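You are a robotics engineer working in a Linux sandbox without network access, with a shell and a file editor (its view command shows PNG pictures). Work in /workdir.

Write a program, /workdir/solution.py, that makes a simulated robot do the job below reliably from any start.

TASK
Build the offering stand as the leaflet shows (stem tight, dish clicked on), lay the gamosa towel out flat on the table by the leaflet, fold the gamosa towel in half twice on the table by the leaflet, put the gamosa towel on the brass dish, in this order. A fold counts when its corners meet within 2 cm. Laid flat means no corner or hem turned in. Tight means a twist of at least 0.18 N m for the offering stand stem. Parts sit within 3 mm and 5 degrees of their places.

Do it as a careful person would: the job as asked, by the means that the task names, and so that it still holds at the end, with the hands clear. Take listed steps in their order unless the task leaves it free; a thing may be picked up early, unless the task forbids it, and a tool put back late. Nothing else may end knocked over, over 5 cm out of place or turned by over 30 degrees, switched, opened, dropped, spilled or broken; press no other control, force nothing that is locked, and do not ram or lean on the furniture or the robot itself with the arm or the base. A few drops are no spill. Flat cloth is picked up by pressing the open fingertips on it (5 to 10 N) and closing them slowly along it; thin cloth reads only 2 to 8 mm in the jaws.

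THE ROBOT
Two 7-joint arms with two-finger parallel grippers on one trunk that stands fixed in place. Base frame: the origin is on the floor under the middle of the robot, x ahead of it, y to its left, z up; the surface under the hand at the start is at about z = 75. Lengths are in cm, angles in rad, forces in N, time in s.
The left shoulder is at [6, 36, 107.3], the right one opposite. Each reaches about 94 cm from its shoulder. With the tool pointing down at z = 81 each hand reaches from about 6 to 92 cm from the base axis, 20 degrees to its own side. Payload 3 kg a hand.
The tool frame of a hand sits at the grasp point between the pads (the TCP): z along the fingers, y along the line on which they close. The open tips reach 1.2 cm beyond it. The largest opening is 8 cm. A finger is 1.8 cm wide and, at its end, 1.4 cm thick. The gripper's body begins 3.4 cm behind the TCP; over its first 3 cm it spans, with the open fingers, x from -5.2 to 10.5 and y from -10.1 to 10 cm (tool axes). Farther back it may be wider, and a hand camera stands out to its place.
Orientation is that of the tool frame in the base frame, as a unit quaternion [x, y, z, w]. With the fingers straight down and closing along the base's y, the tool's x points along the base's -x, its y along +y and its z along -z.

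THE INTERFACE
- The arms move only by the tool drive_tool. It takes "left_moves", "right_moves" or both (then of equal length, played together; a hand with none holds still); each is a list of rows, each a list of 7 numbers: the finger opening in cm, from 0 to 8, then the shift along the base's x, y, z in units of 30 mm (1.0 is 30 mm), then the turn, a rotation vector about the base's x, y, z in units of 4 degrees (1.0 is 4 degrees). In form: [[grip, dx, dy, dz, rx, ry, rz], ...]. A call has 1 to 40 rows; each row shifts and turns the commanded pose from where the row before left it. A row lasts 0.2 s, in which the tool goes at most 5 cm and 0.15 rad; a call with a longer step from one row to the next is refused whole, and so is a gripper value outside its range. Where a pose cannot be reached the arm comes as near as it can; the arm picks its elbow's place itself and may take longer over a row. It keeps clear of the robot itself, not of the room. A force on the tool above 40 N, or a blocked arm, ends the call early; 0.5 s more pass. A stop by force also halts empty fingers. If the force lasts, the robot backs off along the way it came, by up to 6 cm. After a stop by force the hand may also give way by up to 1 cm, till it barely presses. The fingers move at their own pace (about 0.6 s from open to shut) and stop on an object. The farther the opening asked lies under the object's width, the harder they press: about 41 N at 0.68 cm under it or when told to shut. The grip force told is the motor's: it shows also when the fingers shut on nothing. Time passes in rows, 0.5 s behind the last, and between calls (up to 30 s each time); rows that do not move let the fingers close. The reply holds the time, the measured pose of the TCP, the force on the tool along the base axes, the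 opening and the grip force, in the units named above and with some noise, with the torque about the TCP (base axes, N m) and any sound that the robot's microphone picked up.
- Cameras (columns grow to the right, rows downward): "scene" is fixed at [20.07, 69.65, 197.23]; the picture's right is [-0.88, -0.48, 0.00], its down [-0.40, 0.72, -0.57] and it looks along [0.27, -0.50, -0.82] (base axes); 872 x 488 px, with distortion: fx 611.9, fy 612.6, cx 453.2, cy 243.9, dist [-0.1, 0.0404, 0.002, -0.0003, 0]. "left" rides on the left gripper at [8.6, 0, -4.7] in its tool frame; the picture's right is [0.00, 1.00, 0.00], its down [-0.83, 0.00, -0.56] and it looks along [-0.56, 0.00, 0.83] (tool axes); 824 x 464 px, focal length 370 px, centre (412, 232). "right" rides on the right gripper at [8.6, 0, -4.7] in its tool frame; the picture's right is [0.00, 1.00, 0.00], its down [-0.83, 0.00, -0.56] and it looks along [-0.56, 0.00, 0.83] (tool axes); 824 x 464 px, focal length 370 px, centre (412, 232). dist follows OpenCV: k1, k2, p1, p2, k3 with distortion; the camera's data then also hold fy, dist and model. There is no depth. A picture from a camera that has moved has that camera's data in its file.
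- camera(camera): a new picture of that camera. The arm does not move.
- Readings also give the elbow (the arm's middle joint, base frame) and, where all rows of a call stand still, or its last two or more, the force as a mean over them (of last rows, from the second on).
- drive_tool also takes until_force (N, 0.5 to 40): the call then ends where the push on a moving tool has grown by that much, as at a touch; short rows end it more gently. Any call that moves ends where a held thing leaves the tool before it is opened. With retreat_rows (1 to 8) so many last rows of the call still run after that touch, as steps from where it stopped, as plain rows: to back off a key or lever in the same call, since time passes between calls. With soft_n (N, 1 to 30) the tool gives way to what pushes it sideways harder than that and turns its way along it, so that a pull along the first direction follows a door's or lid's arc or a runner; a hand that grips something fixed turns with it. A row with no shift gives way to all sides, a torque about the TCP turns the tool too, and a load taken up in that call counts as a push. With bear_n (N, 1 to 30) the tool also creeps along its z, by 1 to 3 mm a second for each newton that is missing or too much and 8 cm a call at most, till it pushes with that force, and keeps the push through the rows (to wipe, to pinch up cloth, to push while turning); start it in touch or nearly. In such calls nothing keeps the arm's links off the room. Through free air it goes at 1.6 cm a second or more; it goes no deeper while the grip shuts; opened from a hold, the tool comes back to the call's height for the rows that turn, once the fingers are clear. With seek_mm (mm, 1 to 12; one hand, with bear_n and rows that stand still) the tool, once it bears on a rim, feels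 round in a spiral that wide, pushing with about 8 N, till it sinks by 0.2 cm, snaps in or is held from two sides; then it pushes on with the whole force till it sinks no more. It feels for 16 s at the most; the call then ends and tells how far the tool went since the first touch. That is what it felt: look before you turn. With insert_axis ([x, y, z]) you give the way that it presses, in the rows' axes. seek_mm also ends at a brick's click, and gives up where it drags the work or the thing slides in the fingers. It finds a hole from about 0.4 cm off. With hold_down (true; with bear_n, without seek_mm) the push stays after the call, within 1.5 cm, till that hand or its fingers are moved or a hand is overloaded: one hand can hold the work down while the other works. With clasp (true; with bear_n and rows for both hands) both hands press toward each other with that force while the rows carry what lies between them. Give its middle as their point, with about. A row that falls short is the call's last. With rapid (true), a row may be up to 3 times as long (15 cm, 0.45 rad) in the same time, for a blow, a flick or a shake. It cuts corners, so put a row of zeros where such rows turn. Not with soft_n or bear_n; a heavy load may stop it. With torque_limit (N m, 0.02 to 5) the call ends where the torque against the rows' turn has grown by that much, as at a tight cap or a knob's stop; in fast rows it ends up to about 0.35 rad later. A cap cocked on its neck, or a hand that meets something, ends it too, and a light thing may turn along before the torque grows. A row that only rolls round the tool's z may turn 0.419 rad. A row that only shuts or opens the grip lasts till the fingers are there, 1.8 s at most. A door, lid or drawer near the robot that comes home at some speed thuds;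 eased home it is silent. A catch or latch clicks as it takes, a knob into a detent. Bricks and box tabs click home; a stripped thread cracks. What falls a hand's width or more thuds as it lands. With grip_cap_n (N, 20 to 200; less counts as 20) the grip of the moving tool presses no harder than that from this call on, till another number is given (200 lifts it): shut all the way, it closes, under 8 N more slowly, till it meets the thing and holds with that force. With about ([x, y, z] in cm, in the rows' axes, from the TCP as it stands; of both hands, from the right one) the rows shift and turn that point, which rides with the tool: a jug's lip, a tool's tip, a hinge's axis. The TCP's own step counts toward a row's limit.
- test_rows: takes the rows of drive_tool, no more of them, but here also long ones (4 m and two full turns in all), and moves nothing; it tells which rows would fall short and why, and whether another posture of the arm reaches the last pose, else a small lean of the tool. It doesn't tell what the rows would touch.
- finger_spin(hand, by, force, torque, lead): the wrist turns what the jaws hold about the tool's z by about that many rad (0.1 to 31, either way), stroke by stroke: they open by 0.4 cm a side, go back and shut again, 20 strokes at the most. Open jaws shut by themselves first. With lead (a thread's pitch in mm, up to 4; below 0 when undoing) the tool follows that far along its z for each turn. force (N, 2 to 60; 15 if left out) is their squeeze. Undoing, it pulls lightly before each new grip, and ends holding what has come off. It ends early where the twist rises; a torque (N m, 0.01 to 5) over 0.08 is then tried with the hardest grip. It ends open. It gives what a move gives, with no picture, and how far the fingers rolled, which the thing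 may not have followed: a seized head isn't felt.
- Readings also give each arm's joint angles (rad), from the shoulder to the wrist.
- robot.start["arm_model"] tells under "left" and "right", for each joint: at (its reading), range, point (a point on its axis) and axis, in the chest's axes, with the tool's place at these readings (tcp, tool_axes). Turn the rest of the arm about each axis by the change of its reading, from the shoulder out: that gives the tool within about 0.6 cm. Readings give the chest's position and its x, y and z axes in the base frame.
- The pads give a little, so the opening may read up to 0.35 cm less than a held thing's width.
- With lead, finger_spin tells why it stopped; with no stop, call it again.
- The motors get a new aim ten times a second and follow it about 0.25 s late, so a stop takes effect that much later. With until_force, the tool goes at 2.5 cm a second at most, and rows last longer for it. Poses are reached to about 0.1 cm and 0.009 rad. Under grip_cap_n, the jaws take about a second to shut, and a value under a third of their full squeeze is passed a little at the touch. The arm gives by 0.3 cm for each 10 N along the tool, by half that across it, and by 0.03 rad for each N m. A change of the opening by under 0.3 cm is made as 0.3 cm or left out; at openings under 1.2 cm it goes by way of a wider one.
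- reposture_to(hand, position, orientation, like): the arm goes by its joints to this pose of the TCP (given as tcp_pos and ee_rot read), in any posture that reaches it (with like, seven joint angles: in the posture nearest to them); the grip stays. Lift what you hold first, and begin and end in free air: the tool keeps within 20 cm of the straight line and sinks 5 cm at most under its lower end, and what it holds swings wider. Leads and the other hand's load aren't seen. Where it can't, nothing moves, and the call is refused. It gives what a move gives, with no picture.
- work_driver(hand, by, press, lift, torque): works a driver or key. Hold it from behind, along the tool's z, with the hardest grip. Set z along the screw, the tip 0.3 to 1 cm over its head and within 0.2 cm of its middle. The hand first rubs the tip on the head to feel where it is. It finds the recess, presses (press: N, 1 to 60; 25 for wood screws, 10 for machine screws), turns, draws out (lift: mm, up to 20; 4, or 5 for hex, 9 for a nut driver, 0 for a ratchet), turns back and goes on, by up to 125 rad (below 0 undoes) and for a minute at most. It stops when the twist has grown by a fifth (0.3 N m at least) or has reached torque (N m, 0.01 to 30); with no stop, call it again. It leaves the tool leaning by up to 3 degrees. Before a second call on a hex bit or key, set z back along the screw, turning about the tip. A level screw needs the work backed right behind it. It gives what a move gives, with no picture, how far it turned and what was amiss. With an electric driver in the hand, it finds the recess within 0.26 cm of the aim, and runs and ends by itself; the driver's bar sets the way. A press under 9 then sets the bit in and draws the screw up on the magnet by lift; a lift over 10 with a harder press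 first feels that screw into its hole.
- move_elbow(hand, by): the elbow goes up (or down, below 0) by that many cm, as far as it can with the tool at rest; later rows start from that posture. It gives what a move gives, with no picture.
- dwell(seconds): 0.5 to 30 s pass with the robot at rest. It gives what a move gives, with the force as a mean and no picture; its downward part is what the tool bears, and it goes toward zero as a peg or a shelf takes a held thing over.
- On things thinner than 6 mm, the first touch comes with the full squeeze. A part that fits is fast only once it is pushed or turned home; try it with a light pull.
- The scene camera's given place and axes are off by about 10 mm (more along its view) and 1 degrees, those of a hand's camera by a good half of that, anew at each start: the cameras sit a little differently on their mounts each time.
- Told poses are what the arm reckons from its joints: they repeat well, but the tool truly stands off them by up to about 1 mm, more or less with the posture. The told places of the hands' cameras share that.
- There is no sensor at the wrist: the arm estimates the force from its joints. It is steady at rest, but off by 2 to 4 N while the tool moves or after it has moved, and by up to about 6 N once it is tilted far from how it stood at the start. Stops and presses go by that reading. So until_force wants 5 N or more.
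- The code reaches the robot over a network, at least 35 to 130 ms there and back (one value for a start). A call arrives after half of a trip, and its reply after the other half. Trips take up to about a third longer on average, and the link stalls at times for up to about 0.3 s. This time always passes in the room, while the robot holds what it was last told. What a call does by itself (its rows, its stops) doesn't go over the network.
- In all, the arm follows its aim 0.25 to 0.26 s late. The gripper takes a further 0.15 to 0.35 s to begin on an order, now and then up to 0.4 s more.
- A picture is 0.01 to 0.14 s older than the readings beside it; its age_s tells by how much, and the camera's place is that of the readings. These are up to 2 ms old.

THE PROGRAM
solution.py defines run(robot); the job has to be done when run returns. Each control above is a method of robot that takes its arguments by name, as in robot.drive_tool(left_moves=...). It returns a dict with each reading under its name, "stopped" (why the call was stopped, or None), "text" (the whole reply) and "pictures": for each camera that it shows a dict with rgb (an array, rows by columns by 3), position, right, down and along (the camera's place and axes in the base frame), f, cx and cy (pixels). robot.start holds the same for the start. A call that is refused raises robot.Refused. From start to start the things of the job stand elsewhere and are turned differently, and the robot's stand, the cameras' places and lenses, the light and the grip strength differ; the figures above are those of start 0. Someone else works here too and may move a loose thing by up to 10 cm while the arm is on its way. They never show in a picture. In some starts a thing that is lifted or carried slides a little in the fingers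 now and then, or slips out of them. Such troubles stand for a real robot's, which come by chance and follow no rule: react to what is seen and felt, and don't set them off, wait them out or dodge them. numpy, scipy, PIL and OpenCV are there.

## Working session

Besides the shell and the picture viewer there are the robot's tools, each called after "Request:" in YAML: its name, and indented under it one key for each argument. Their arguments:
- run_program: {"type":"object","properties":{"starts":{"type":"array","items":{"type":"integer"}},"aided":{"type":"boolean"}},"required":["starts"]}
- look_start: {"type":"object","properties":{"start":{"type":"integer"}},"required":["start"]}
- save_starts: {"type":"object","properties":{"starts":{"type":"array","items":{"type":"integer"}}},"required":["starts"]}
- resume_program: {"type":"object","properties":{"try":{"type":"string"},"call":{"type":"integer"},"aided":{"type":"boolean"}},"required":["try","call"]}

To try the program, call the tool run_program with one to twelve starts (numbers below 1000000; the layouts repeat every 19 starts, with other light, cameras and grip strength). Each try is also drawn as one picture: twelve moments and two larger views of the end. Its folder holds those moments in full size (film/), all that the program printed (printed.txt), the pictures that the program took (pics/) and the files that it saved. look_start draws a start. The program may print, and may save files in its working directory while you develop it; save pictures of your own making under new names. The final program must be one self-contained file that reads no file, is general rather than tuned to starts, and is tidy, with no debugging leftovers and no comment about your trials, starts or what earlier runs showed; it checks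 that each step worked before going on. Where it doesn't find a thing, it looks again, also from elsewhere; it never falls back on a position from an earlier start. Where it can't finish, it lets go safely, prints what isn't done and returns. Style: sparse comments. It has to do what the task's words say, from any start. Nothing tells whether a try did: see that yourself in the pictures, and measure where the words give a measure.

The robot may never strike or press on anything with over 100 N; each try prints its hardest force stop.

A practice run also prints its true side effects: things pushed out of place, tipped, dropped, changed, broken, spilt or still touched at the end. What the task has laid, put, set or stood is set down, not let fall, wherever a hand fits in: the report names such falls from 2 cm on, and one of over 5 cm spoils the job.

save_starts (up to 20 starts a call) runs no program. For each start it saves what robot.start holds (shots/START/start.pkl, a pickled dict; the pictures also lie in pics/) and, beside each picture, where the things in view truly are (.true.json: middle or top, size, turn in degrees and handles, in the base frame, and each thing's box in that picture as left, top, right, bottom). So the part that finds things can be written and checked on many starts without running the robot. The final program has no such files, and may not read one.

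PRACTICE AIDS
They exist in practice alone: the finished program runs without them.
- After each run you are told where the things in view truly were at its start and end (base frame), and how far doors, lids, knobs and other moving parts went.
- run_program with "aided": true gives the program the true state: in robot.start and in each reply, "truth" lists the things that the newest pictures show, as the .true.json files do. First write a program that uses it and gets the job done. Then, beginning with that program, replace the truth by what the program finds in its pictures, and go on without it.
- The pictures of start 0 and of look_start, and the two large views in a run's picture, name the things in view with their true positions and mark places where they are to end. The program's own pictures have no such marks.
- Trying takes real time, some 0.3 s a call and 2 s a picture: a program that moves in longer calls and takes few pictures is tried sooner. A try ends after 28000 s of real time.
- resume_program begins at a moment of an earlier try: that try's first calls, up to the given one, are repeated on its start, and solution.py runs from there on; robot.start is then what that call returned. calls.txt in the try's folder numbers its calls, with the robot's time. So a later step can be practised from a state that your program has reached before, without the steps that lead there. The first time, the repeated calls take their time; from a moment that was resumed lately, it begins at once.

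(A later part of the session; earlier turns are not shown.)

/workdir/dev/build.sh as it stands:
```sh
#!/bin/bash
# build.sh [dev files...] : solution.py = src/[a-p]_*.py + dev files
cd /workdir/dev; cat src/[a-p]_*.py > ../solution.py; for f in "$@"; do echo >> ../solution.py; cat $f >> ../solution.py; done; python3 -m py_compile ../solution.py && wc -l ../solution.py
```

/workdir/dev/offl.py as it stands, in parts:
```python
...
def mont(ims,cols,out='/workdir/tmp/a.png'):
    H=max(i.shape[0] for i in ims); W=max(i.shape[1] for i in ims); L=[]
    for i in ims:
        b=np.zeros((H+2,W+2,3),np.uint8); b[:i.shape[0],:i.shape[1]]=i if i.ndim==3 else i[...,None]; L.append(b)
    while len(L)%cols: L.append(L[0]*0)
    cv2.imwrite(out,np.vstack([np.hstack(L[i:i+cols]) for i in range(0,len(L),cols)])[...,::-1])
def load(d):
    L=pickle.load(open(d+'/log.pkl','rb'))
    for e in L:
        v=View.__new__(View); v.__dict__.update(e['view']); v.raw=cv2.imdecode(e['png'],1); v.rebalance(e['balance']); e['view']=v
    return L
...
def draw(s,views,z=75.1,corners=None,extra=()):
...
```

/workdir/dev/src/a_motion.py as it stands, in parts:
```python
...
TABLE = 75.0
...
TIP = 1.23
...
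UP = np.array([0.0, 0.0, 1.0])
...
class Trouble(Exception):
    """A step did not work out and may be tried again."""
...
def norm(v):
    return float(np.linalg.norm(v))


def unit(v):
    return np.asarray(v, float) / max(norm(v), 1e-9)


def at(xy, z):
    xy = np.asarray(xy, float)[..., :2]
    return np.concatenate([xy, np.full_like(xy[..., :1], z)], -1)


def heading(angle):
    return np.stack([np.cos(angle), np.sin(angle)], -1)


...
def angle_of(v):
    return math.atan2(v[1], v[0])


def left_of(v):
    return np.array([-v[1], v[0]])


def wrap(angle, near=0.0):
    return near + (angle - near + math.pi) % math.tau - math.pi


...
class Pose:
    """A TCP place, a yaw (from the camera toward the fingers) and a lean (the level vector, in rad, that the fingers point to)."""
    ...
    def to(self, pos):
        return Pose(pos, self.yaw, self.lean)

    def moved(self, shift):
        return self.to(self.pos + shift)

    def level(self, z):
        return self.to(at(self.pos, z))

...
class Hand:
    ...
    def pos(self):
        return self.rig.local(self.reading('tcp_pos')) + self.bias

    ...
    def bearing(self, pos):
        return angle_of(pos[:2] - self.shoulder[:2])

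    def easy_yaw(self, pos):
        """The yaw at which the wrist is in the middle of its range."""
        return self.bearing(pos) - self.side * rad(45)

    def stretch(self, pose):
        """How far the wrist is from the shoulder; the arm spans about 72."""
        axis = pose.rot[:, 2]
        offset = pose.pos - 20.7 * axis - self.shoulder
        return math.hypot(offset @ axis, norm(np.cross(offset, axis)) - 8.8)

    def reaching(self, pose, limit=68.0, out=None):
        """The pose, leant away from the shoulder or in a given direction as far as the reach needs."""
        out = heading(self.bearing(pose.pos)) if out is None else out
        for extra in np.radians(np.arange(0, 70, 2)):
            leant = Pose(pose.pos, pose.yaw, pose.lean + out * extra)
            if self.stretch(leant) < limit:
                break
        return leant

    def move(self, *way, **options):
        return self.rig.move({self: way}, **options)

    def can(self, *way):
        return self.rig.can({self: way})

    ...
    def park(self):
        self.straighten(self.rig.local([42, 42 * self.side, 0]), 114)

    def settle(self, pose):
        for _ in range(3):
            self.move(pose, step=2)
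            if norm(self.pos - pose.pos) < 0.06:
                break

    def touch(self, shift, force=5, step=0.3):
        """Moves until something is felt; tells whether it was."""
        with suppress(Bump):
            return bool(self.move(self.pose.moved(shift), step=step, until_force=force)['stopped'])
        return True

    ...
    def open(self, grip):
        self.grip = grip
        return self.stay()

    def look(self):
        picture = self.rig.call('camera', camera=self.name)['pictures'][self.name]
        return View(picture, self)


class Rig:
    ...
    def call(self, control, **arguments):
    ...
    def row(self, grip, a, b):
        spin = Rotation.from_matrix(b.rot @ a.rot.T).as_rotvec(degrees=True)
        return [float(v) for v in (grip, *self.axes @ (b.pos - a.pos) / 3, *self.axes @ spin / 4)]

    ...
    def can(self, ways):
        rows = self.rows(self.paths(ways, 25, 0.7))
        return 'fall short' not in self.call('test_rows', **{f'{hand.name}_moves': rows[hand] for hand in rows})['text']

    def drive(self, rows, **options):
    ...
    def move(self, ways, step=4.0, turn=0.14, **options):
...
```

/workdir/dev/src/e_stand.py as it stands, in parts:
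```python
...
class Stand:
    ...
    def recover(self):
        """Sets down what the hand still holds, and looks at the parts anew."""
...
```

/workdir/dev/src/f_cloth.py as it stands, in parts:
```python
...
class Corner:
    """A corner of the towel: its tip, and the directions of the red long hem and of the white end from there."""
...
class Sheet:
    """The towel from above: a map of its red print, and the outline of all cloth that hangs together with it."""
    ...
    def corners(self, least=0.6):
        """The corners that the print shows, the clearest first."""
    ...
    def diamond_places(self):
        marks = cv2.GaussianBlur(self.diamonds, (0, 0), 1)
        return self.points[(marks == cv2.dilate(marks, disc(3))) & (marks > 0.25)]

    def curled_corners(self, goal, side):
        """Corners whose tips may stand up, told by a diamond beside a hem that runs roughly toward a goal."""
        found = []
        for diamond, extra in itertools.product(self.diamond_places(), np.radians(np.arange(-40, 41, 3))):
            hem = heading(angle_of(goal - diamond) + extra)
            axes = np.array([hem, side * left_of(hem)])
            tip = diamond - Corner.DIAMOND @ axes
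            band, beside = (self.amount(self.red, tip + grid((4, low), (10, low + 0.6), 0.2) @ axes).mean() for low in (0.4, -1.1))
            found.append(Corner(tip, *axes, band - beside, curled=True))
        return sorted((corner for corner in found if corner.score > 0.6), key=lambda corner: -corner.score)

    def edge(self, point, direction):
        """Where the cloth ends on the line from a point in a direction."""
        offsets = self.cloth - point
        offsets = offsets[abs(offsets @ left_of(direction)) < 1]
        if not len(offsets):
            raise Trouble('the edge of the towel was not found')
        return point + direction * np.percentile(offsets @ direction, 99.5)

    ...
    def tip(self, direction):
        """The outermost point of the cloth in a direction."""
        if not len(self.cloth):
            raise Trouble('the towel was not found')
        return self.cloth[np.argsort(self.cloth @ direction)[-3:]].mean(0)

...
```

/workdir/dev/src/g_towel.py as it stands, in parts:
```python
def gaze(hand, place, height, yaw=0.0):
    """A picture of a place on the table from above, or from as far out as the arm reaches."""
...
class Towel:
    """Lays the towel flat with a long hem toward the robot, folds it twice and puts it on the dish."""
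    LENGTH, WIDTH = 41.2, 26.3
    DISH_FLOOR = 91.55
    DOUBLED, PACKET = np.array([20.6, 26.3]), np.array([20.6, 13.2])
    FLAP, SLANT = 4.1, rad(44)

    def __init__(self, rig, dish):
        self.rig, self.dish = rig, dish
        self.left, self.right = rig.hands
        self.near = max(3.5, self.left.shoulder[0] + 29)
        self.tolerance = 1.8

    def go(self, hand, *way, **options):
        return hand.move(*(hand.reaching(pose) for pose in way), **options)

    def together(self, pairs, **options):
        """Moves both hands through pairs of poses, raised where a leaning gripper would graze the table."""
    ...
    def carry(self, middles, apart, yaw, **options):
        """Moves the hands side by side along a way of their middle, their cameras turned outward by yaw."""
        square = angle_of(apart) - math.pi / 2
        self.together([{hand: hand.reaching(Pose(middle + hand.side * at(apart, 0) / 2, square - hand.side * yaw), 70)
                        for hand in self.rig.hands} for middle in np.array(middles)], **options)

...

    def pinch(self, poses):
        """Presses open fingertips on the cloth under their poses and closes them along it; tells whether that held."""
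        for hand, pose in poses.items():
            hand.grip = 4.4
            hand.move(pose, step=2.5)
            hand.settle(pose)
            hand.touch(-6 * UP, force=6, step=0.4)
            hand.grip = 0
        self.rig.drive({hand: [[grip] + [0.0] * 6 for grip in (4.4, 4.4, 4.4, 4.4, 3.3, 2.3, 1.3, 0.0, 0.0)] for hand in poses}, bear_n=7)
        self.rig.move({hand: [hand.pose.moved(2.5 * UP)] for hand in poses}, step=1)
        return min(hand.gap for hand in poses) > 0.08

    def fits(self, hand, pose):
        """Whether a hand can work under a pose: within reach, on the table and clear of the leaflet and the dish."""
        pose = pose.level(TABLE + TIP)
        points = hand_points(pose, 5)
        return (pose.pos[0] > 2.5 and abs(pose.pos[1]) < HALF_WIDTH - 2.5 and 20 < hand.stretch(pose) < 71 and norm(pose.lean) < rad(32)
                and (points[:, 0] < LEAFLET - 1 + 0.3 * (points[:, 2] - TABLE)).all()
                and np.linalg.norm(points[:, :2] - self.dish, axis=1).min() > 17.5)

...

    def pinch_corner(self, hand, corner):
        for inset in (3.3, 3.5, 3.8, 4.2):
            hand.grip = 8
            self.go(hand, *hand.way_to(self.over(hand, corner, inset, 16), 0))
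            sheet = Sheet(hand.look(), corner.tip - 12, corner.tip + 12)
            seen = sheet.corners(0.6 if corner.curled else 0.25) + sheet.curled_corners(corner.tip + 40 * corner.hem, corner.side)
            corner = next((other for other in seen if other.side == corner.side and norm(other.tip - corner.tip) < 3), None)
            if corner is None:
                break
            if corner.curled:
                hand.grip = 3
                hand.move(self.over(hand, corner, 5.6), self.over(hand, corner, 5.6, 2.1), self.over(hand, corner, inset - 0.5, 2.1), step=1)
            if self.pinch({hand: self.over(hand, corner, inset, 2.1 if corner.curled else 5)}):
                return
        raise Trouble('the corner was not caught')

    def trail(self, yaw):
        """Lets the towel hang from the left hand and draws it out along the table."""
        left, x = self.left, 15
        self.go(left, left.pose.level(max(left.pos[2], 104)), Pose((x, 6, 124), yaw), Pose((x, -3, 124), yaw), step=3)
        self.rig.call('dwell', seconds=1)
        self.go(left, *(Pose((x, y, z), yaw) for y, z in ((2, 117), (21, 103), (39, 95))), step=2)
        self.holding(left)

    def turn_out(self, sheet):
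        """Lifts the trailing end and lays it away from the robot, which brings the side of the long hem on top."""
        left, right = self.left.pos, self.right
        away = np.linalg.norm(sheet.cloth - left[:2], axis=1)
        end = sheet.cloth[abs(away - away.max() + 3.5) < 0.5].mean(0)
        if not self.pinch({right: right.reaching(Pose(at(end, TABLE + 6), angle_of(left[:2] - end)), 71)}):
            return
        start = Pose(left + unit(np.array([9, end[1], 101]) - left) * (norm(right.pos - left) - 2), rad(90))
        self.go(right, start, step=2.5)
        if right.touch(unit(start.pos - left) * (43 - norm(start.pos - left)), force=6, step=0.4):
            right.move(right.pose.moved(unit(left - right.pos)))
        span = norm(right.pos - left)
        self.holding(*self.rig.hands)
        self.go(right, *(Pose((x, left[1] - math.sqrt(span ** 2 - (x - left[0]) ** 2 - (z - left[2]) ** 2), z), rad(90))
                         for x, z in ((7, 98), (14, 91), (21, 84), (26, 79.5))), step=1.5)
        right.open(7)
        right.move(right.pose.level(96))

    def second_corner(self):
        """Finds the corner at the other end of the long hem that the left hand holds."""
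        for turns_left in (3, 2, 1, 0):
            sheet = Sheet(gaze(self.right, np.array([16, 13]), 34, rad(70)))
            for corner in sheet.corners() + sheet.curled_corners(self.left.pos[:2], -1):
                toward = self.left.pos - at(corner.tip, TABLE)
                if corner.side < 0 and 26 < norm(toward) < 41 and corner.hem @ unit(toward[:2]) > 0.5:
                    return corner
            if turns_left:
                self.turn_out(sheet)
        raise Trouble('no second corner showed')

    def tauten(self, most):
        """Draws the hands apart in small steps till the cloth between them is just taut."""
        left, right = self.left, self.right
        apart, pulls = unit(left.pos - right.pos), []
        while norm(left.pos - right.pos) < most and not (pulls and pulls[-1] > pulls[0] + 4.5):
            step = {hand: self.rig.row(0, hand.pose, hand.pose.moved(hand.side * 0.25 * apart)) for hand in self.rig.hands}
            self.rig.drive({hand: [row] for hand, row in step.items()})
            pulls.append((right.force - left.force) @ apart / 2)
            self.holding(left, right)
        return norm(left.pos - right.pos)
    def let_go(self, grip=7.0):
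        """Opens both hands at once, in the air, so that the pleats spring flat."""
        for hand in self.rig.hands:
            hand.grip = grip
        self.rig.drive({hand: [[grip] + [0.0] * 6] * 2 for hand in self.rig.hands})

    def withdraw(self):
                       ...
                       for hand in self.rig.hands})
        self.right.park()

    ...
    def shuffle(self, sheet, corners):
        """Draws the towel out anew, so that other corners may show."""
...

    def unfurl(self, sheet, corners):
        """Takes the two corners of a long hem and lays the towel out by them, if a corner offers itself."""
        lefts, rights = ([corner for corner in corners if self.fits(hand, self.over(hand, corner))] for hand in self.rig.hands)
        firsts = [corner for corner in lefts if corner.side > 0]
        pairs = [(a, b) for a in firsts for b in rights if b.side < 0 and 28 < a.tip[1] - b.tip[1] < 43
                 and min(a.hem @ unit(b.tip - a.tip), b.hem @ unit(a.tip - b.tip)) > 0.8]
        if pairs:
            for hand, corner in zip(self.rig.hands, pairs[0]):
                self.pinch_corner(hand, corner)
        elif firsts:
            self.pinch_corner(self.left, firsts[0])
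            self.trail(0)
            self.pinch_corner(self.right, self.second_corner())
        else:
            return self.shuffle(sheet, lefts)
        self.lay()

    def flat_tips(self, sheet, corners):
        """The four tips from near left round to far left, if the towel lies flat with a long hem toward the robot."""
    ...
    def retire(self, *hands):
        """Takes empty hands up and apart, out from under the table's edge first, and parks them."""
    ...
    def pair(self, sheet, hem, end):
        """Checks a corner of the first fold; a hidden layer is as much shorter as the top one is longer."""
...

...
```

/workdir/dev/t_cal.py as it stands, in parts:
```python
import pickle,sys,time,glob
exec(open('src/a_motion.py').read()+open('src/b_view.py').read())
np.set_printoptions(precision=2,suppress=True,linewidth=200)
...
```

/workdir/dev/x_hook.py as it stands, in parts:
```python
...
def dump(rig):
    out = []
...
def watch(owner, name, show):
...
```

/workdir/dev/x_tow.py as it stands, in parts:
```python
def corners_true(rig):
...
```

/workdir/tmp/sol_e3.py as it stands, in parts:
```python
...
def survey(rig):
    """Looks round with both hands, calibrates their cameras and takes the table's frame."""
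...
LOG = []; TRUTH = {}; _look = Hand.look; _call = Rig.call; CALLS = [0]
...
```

View /workdir/start0/pics/000_scene.png

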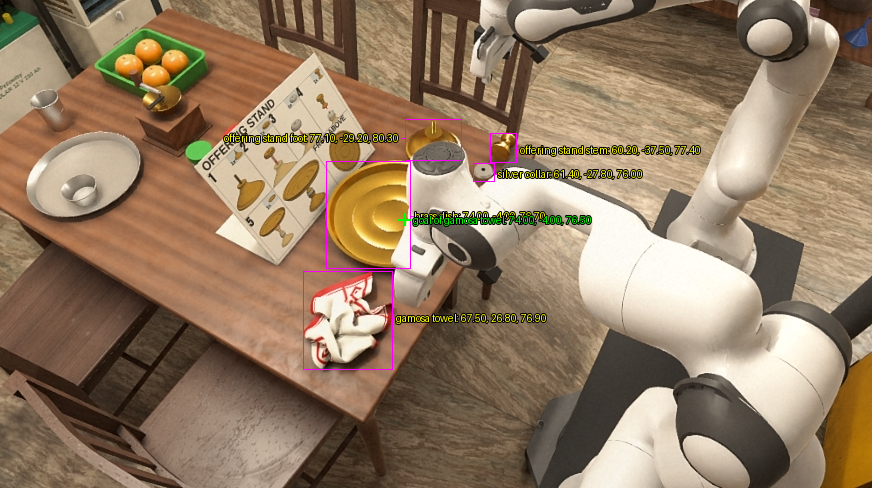

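```bash
cd /workdir/runs; grep -h "!call" 118_start*/printed.txt | cut -c1-260; for s in 146 145; do grep -n "limit" 118_start$s/calls.txt | cut -c1-330; done; sed -n 1,5p 118_start146/calls.txt | cut -c1-300; cat 118_start144/printed.txt | cut -c1-420
```

```text
  !call 219 it slipped out of the fingers [('r', [14.8, 16.0, 78.4], 0.05)] []
  !call 381 a pose was out of reach [('l', [14.3, 7.5, 77.7], 4.38)] ['left hand out of reach, approached as far as the arm can: row 7 (row 7: joint 3, 7 at its end (1 is at the shoulder); short by 0.6 cm and 0.017 rad)']
  !call 401 a pose was out of reach [('r', [17.0, 14.5, 102.1], 7.98)] ['right hand out of reach, approached as far as the arm can: row 14 (row 14: the arm would meet the other arm; short by 1.9 cm and 0.017 rad)']
  !call 304 the arm met something [('l', [8.2, 18.7, 76.4], 1.41)] []
  !call 337 a pose was out of reach [('r', [0.6, 8.0, 80.7], 0.42)] ["right hand out of reach, approached as far as the arm can: row 3 (row 3: the arm would meet the robot's body; short by 0.6 cm and 0.0 rad)"]
  !call 243 a pose was out of reach [('r', [14.5, 12.5, 97.1], 7.96)] ['right hand out of reach, approached as far as the arm can: row 5 (row 5: the arm would meet the other arm; short by 0.7 cm and 0.035 rad)']
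  !call 268 it slipped out of the fingers [('l', [14.6, 15.4, 77.9], 0.0)] []
  !call 332 the arm met something [('l', [12.6, 32.6, 85.7], 0.22), ('r', [12.2, -5.7, 87.6], 0.32)] []
  !call 363 a pose was out of reach [('r', [10.7, 11.1, 98.4], 7.99)] ['right hand out of reach, approached as far as the arm can: row 5 (row 5: the arm would meet the other arm; short by 2.3 cm and 0.122 rad)']
  !call 360 the arm met something [('r', [25.2, 12.0, 80.2], 0.35)] []
  !call 361 the arm met something [('l', [15.0, 38.8, 94.9], 0.31), ('r', [25.2, 12.1, 80.2], 0.35)] []
  !call 317 the arm met something [('l', [4.5, 35.9, 76.4], 2.13)] []
  !call 398 the arm met something [('r', [25.9, 7.0, 76.2], 2.32)] []
  !call 399 the arm met something [('l', [15.0, 39.1, 94.2], 0.3), ('r', [25.7, 7.1, 76.3], 0.38)] []
  !call 164 the arm met something [('r', [23.0, -29.8, 90.6], 5.28)] []
  !call 440 it slipped out of the fingers [('r', [9.2, 0.9, 78.2], 0.0)] []
1 2.4 s drive_tool
2 2.5 s camera
3 2.7 s camera
4 5.3 s drive_tool
5 5.4 s camera
STATE 188 {'dish': [25.96, -28.74]} real 984 cpu 11 drive_ 137/890s camera 36/59s repost 2/11s test_r 13/11s robot 337 <> p0.00 p0.25 
 W212 27 drop_off 17.3,9.8,75.1 20.7,37.2,77.4 14.6,25.5,77.8 19.1,21.9,75.1 0.25 80.2  <> p0.22 
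 W226 30 drop_off 14.9,30.8,79.8 19.8,14.6,75.1 8.7,4.2,75.1 22.7,34.2,75.6 0.34 80.8  <8.6,4.3R0.9 17.7,29.0R0.6> <8.7,4.5R0.8 15.6,10.3L0.3> curl8.4,4.8:1.0 p0.32 <11.3,13.9L0.8> curl11.4,14.0:1.0 
  !call 243 a pose was out of reach [('r', [14.5, 12.5, 97.1], 7.96)] ['right hand out of reach, approached as far as the arm can: row 5 (row 5: the arm would meet the other arm; short by 0.7 cm and 0.035 rad)']
Could not lay the towel flat: a pose was out of reach.

 W250 34 drop_off 15.9,14.2,75.1 17.8,39.6,75.1 11.2,30.9,76.8 11.3,14.0,75.1 0.3 80.4  <11.4,13.8L0.9> <11.5,14.0L0.9 15.1,22.7R0.3> curl11.6,13.9:1.0 
  !call 268 it slipped out of the fingers [('l', [14.6, 15.4, 77.9], 0.0)] []
Could not lay the towel flat: it slipped out of the fingers.
<11.5,13.4L1.0> <11.7,13.3L0.9 15.3,21.4R0.3> curl12.0,13.6:1.0 p0.32 
 W290 38 drop_off 16.6,27.7,75.2 9.3,5.7,76.1 20.1,11.7,75.5 16.8,27.9,75.5 0.44 78.6  <19.9,11.7R1.0> <19.9,11.9R0.8> curl18.7,11.1:1.0 p0.25 <13.7,7.3L0.9> curl11.2,9.4:1.0 <13.7,7.2L0.9 15.8,14.3L0.5> curl11.4,9.5:1.0 p0.32 
  !call 332 the arm met something [('l', [12.6, 32.6, 85.7], 0.22), ('r', [12.2, -5.7, 87.6], 0.32)] []
Could not lay the towel flat: the arm met something.

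 W335 45 drop_off 20.1,-10.2,75.6 25.1,24.0,75.1 9.5,34.9,77.5 27.5,0.8,75.1 0.42 78.5  <27.6,0.9R1.0 25.6,24.0L1.0> <27.2,0.9R1.0 22.7,9.2L0.3> curl27.0,0.4:1.0 p0.22 <2.0,12.2L0.9> curl2.1,12.3:1.0 
  !call 363 a pose was out of reach [('r', [10.7, 11.1, 98.4], 7.99)] ['right hand out of reach, approached as far as the arm can: row 5 (row 5: the arm would meet the other arm; short by 2.3 cm and 0.122 rad)']
Could not lay the towel flat: a pose was out of reach.

 W370 48 drop_off 8.3,39.2,75.1 22.8,6.7,75.1 2.0,12.1,75.4 10.9,31.8,75.3 0.56 79.3  <8.6,39.5R0.9 2.3,12.0L0.9> <11.4,31.4R0.3> curl10.8,42.3:0.7 Could not lay the towel flat: the corner was not caught.
<2.4,11.9L0.9 8.7,39.4R0.9> <11.5,31.4R0.3> curl11.1,42.4:0.6 Could not lay the towel flat: the corner was not caught.
<8.6,39.5R0.9 2.3,12.0L0.9> <11.3,31.6R0.3> curl10.7,42.2:0.7 Could not lay the towel flat: the corner was not caught.
Not done: lay the towel flat, and what follows it.

END real 2630 cpu 24 drive_ 292/2350s camera 64/100s repost 19/89s test_r 35/20s dwell 7/46s robot 755
```

```bash
cd /workdir/dev; cp src/g_towel.py ../tmp/g_towel_118.py; python3 - <<'E'
import re
p='src/g_towel.py'; s=open(p).read()
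def sub(name, new, s):
    m=re.search(r'    def %s\(.*?(?=\n    def |\Z)'%name, s, re.S); assert m, name
    return s[:m.start()]+new.strip('\n')+'\n'+s[m.end():] if new else s[:m.start()]+s[m.end()+1:]
s=sub('pinch','''
    def pinch(self, poses):
        """Presses open fingertips on the cloth under their poses and closes them along it; tells whether that held."""
        for hand, pose in poses.items():
            hand.grip = 4.4
            hand.move(pose, step=2.5)
            hand.settle(pose)
            hand.touch(-6 * UP, force=6, step=0.4)
            hand.grip = 0
        with suppress(Bump):
            self.rig.drive({hand: [[grip] + [0.0] * 6 for grip in (4.4, 4.4, 4.4, 4.4, 3.3, 2.3, 1.3, 0.0, 0.0)] for hand in poses}, bear_n=7)
        with suppress(Trouble):
            self.rig.move({hand: [hand.pose.moved(2.5 * UP)] for hand in poses}, step=1)
        return all(hand.gap > 0.08 for hand in poses)
''',s)
s=sub('over','''
    def over(self, hand, corner, inset=3.5, height=6):
        spot = corner.tip + inset * corner.inward
        easy = hand.easy_yaw(spot)
        yaw = angle_of(corner.inward) + math.pi * (corner.side != hand.side)
        pose = Pose(at(spot, TABLE + TIP), easy + np.clip(wrap(yaw - easy), -rad(158), rad(158)))
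        return hand.reaching(pose, 70.5, heading(pose.yaw) * np.sign(math.cos(pose.yaw - hand.bearing(spot)))).level(TABLE + height)
''',s)
s=sub('pinch_corner','''
    def pinch_corner(self, hand, corner):
        for inset in (3.5, 3.7, 4.0, 4.4):
            hand.grip, above = 8, self.over(hand, corner, inset, 16)
            self.go(hand, *([above.moved([0, 5 * hand.side, 8])] if hand.pos[2] > 97 else [hand.pose.level(max(hand.pos[2], 84))]), above)
            corner = Sheet(hand.look(), corner.tip - 12, corner.tip + 12).again(corner)
            if corner.curled:
                hand.grip = 3
                hand.move(self.over(hand, corner, 5.6), self.over(hand, corner, 5.6, 2.1), self.over(hand, corner, inset - 0.5, 2.1), step=1)
            if self.pinch({hand: self.over(hand, corner, inset, 2.1 if corner.curled else 5)}):
                return
        raise Trouble('the corner was not caught')
''',s)
s=s.replace("end = sheet.cloth[abs(away - away.max() + 3.5) < 0.5].mean(0)","end = sheet.cloth[abs(away - away.max() + self.TAIL) < 0.5].mean(0)")
s=s.replace("(43 - norm(start.pos - left))","(46.5 - self.TAIL - norm(start.pos - left))")
s=s.replace("    FLAP, SLANT = 4.1, rad(44)\n","    FLAP, SLANT = 4.1, rad(44)\n    TAIL, SLACK = 3.5, 0\n")
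s=sub('second_corner','''
    def second_corner(self):
        """Takes the corner at the other end of the long hem that the left hand holds."""
        for yaw in (0, 30, -30):
            self.trail(rad(yaw))
            for turns_left in (2, 1, 0):
                sheet = Sheet(gaze(self.right, np.array([16, 13]), 34, rad(70)))
                for corner in sheet.corners() + sheet.curled_corners(self.left.pos[:2], -1):
                    toward = self.left.pos - at(corner.tip, TABLE)
                    if corner.side < 0 and 26 < norm(toward) < 37 and corner.hem @ unit(toward[:2]) > 0.7:
                        with suppress(Trouble):
                            return self.pinch_corner(self.right, corner)
                        break
                else:
                    if turns_left:
                        self.turn_out(sheet)
                        continue
                break
            self.retire(self.right)
        raise Trouble('no second corner showed')
''',s)
s=sub('smooth','''
    def slide(self, middle, along, goal):
        """Draws the towel by its far part, with the fingertips pressed on it, till it lies square about a goal."""
        ways = {}
        for hand in self.rig.hands:
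            start, end = middle - 6 * left_of(along) + 14 * hand.side * along, goal + [6, 14.3 * hand.side]
            last = hand.reaching(Pose(at(end, TABLE + TIP), hand.bearing(end)), 70)
            ways[hand] = last.to(at(start, TABLE + 3.5)), at(end - start, 0)
            hand.grip = 4.4
        self.rig.move({hand: [hand.pose.moved(5 * UP), first.moved(5 * UP), first] for hand, (first, _) in ways.items()})
        for hand in ways:
            hand.touch(-4 * UP, force=6, step=0.4)
        self.rig.move({hand: [hand.pose, hand.pose.moved(shift)] for hand, (_, shift) in ways.items()}, step=0.7, bear_n=7)

    def stroke(self, hand, corner):
        """Pins the cloth with one finger while the other one sweeps out over a corner."""
        def pose(gap):
            return Pose(at(corner.tip + corner.inward * (8.5 - gap / 2), TABLE + 3.5), yaw, lean + corner.inward * 0.08 / (gap + 1.4))

        spot, gaps = corner.tip + 6 * corner.inward, (1.3, 3.5, 5.7, 8.0)
        easy = hand.easy_yaw(spot)
        yaw = easy + wrap(2 * (angle_of(corner.inward) + math.pi / 2 - easy)) / 2
        lean = hand.reaching(Pose(at(spot, TABLE + TIP), yaw), 70.5, heading(yaw) * np.sign(math.cos(yaw - hand.bearing(spot)))).lean
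        hand.grip = gaps[0]
        self.go(hand, pose(gaps[0]).moved([0, 3 * hand.side, 19]))
        hand.move(pose(gaps[0]))
        hand.touch(-4 * UP)
        for before, gap in zip(gaps, gaps[1:]):
            half = self.rig.row(gap, pose(before), pose(before).toward(pose(gap), 0.5))
            with suppress(Bump):
                self.rig.drive({hand: [half] * 2 + [[gap] + [0.0] * 6]}, bear_n=6)
        hand.grip = 8
        hand.move(hand.pose.level(86), hand.reaching(hand.pose.moved([0, 6 * hand.side, 0]).level(104)))
''',s)
s=sub('lay','''
    def landing(self, far, y, span, stops, yaw):
        """Pairs of poses that drag the hanging towel down along the table, till each hand is at its stop."""
        pairs = []
        for part, z in ((0.2, 99.3), (0.84, 80.5), (1, 78.5)):
            left, right = far + part * (np.array(stops) - far)
            places = np.array([(left, y + span / 2, z), (right, y + span / 2 - math.sqrt(span ** 2 - (left - right) ** 2), z)])
            square = angle_of(places[0] - places[1]) - math.pi / 2
            pairs.append({hand: hand.reaching(Pose(place, square - hand.side * yaw), 70, least=23) for hand, place in zip(self.rig.hands, places)})
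        return pairs

    def lay(self, yaw=rad(45)):
        """Lays the towel down till the held hem is past the table's edge, where its pleats fall open, and slides it back."""
        far, y = next(((far, y) for far, y in ((34.5, 18), (33, 18), (31.5, 18), (30, 18), (28, 16), (26, 14))
                       if all(norm(hand.reaching(Pose((far, y + 19 * hand.side, 101), 0), 70).lean) < rad(44) for hand in self.rig.hands)), (24, 13))
        span = min(norm(self.left.pos - self.right.pos) - 2, 33)
        self.carry([(self.near + 12, y + 2, 106)], (0, span), yaw, step=2.5)
        span = self.tauten(39) - self.SLACK
        self.carry([(far - 1.5, y, 104), (far, y, 101.3)], (0, span), yaw, step=2)
        for stops in ((-4, -4), (-2, -4), (0, -4), (2, -4), (4, -4), (6, -4), (8, -2), (9, 4)):
            pairs = self.landing(far, y, span, stops, yaw)
            if self.rig.can({hand: [pair[hand] for pair in pairs] for hand in self.rig.hands}):
                break
        self.together(pairs, step=1.5)
        along, middle = unit((self.left.pos - self.right.pos)[:2]), (self.left.pos + self.right.pos)[:2] / 2
        self.let_go()
        self.slide(middle - 10.5 * left_of(along), along, np.array([self.near + 13, 17]))
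        self.withdraw()
''',s)
s=sub('unfurl','''
    def unfurl(self, sheet, corners):
        """Takes the two corners of a long hem and lays the towel out by them, if a corner offers itself."""
        lefts, rights = ([corner for corner in corners + sheet.hem_corners((1, 0)) if corner.side == hand.side and self.fits(hand, self.over(hand, corner))]
                         for hand in self.rig.hands)
        pairs = [(a, b) for a in lefts for b in rights if 28 < a.tip[1] - b.tip[1] < 44
                 and min(a.hem @ unit(b.tip - a.tip), b.hem @ unit(a.tip - b.tip)) > 0.8]
        if pairs:
            for hand, corner in zip(self.rig.hands, pairs[0]):
                self.pinch_corner(hand, corner)
        elif lefts:
            self.pinch_corner(self.left, lefts[0])
            self.second_corner()
        else:
            return self.shuffle(sheet, [corner for corner in corners if self.fits(self.left, self.over(self.left, corner))])
        self.lay()
''',s)
open(p,'w').write(s)

p='src/f_cloth.py'; s=open(p).read()
s=s.replace("return sorted((corner for corner in found if corner.score > 0.6), key=lambda corner: -corner.score)\n",'''return sorted((corner for corner in found if corner.score > 0.85), key=lambda corner: -corner.score)

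    def hem_corners(self, ahead):
        """The corners of the long hem from which the towel runs ahead, told by their diamonds whatever the tips do."""
        pairs = [(a, b) for a, b in itertools.permutations(self.diamond_places(), 2) if a[1] - b[1] > 27 and norm(a - b) < 35]
        if not pairs:
            return []
        a, b = min(pairs, key=lambda pair: sum(pair) @ ahead)
        end = left_of(unit(b - a)) * np.sign(left_of(b - a) @ ahead)
        return [Corner(diamond - Corner.DIAMOND @ [hem, end], hem, end, curled=True) for diamond, hem in ((a, unit(b - a)), (b, unit(a - b)))
                if norm(self.edge(diamond, -end) - diamond) < 6]

    def again(self, corner):
        """A known corner as this picture shows it."""
        axes = np.array([corner.hem, corner.end])
        seen = self.corners(0.6 if corner.curled else 0.25) + self.curled_corners(corner.tip + 40 * corner.hem, corner.side)
        for other in seen + [Corner(diamond - Corner.DIAMOND @ axes, *axes, curled=True) for diamond in self.diamond_places()]:
            if other.side == corner.side and norm(other.tip - corner.tip) < 3.5:
                return other
        raise Trouble('the corner was lost from sight')
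''')
open(p,'w').write(s)

p='src/a_motion.py'; s=open(p).read()
s=s.replace('''    def reaching(self, pose, limit=68.0, out=None):
        """The pose, leant away from the shoulder or in a given direction as far as the reach needs."""
        out = heading(self.bearing(pose.pos)) if out is None else out
''','''    def reaching(self, pose, limit=68.0, out=None, least=0.0):
        """The pose, leant along the line from the shoulder or in a given direction as far as the reach needs."""
        out = (heading(self.bearing(pose.pos)) if out is None else out) * (1 if self.stretch(pose) > least else -1)
''').replace("            if self.stretch(leant) < limit:\n","            if least < self.stretch(leant) < limit:\n")
open(p,'w').write(s)
E
cat > t_h.py <<'E'
exec(open('offl.py').read())
ims=[]
for r,ii in (('137','42'),('138','48,67'),('136','53,65'),('139','56,53'),('146','42,45'),('148','50'),('140','46'),('145','42')):
    L=load('../runs/118_start'+r)
    for i in ii.split(','):
        v=L[int(i)]['view']; s=Sheet(v)
        ims.append(draw(s,[v],corners=s.hem_corners((1,0))+s.hem_corners((-1,0)),extra=s.diamond_places())[::1,60:])
mont(ims,4)
E
python3 t_h.py
```

```text
(no output)
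```

View /workdir/tmp/a.png

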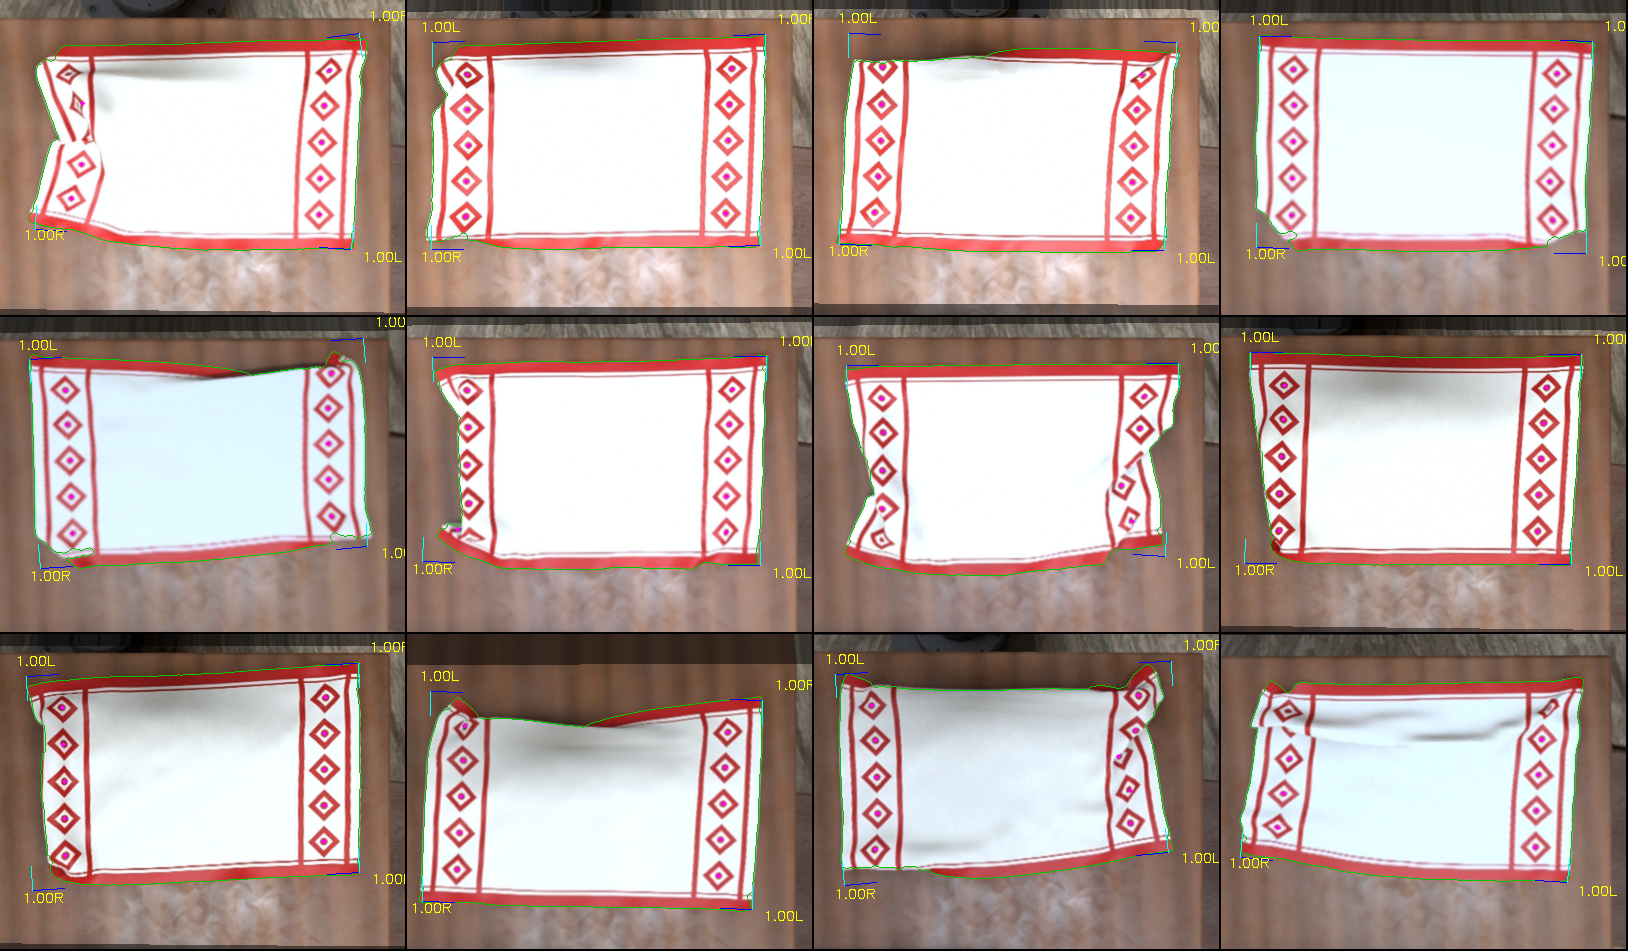

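```bash
cd /workdir/dev; cat > x_lay.py <<'E'
CAP[0] = 31
def tw(rig, tag=''):
    rig.call('camera', camera='scene'); t = TRUTH['gamosa towel']; k = corners_true(rig)
    print('\n W%d' % CALLS[0], _tm.strftime('%M'), tag, str(k.round(1).tolist()).replace(', ', ',').replace('],[', ' ').strip('[]'), t['lies_open'], t['top_z'], end=' ')
watch(Towel, 'pinch', lambda r, t, hs: 'p' + '/'.join('%.2f' % h.gap for h in hs))
for name in ('lay', 'drop_off'):
    watch(Towel, name, lambda r, t, *a, name=name: tw(t.rig, name) is None and '')
watch(Towel, 'turn_out', lambda r, *a: 'to')
watch(Towel, 'trail', lambda r, *a: 'trail')
watch(Towel, 'let_go', lambda r, t, *a: 'x%.0f/%.0f' % (t.left.pos[0], t.right.pos[0]))
def status(t):
    sheet = Sheet(gaze(t.left, np.array([t.near + 13, 17]), 46)); corners = sheet.corners()
    print('#%d' % (len(LOG) - 1), 'FLAT' if t.flat_tips(sheet, corners) else 'no', end=' ')
    return sheet, corners
def run(robot):
    rig = Rig(robot); h = int(robot.start['pictures']['scene']['rgb'].astype(int).sum())
    try:
        survey(rig); r = rig.right
        t = Towel(rig, np.array([23., -30])); t.TAIL = (3.5, 7.5)[h & 1]; t.SLACK = (0, 1.2)[h >> 1 & 1]; flip = h >> 2 & 1
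        print('layout', rig.origin[:2].round(), 'tail', t.TAIL, 'slack', t.SLACK, 'flip first', flip)
        rig.left.park(); r.grip = 0; p = r.reaching(Pose((22, -10, 76), r.easy_yaw(np.array([22, -10]))))
        r.move(p.level(95), p.level(81)); r.touch(-6 * UP); r.move(r.pose.moved([-6, -19.5, 0]), step=1.5, bear_n=10); r.park()
        laid = 0
        for _ in range(12):
            try:
                sheet, corners = status(t)
                far = sheet.hem_corners((-1, 0))
                if laid and (laid + flip) % 2 == 0 and len(far) == 2:
                    print('FLIP', end=' ')
                    for hand, corner in zip(rig.hands, far): t.pinch_corner(hand, corner)
                    t.lay(rad(-45))
                    sheet, corners = status(t)
                    for hand, corner in zip(rig.hands, sheet.hem_corners((1, 0))):
                        t.stroke(hand, corner); hand.park()
                    tw(rig, 'stroked'); laid += 1
                else:
                    n = len(LOG); t.unfurl(sheet, corners); laid += 1
            except Trouble as e:
                print('TROUBLE', e); t.recover()
    except SystemExit: pass
    finally: dump(rig)
E
./build.sh x_hook.py x_lay.py
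```

```text
1780 ../solution.py
```

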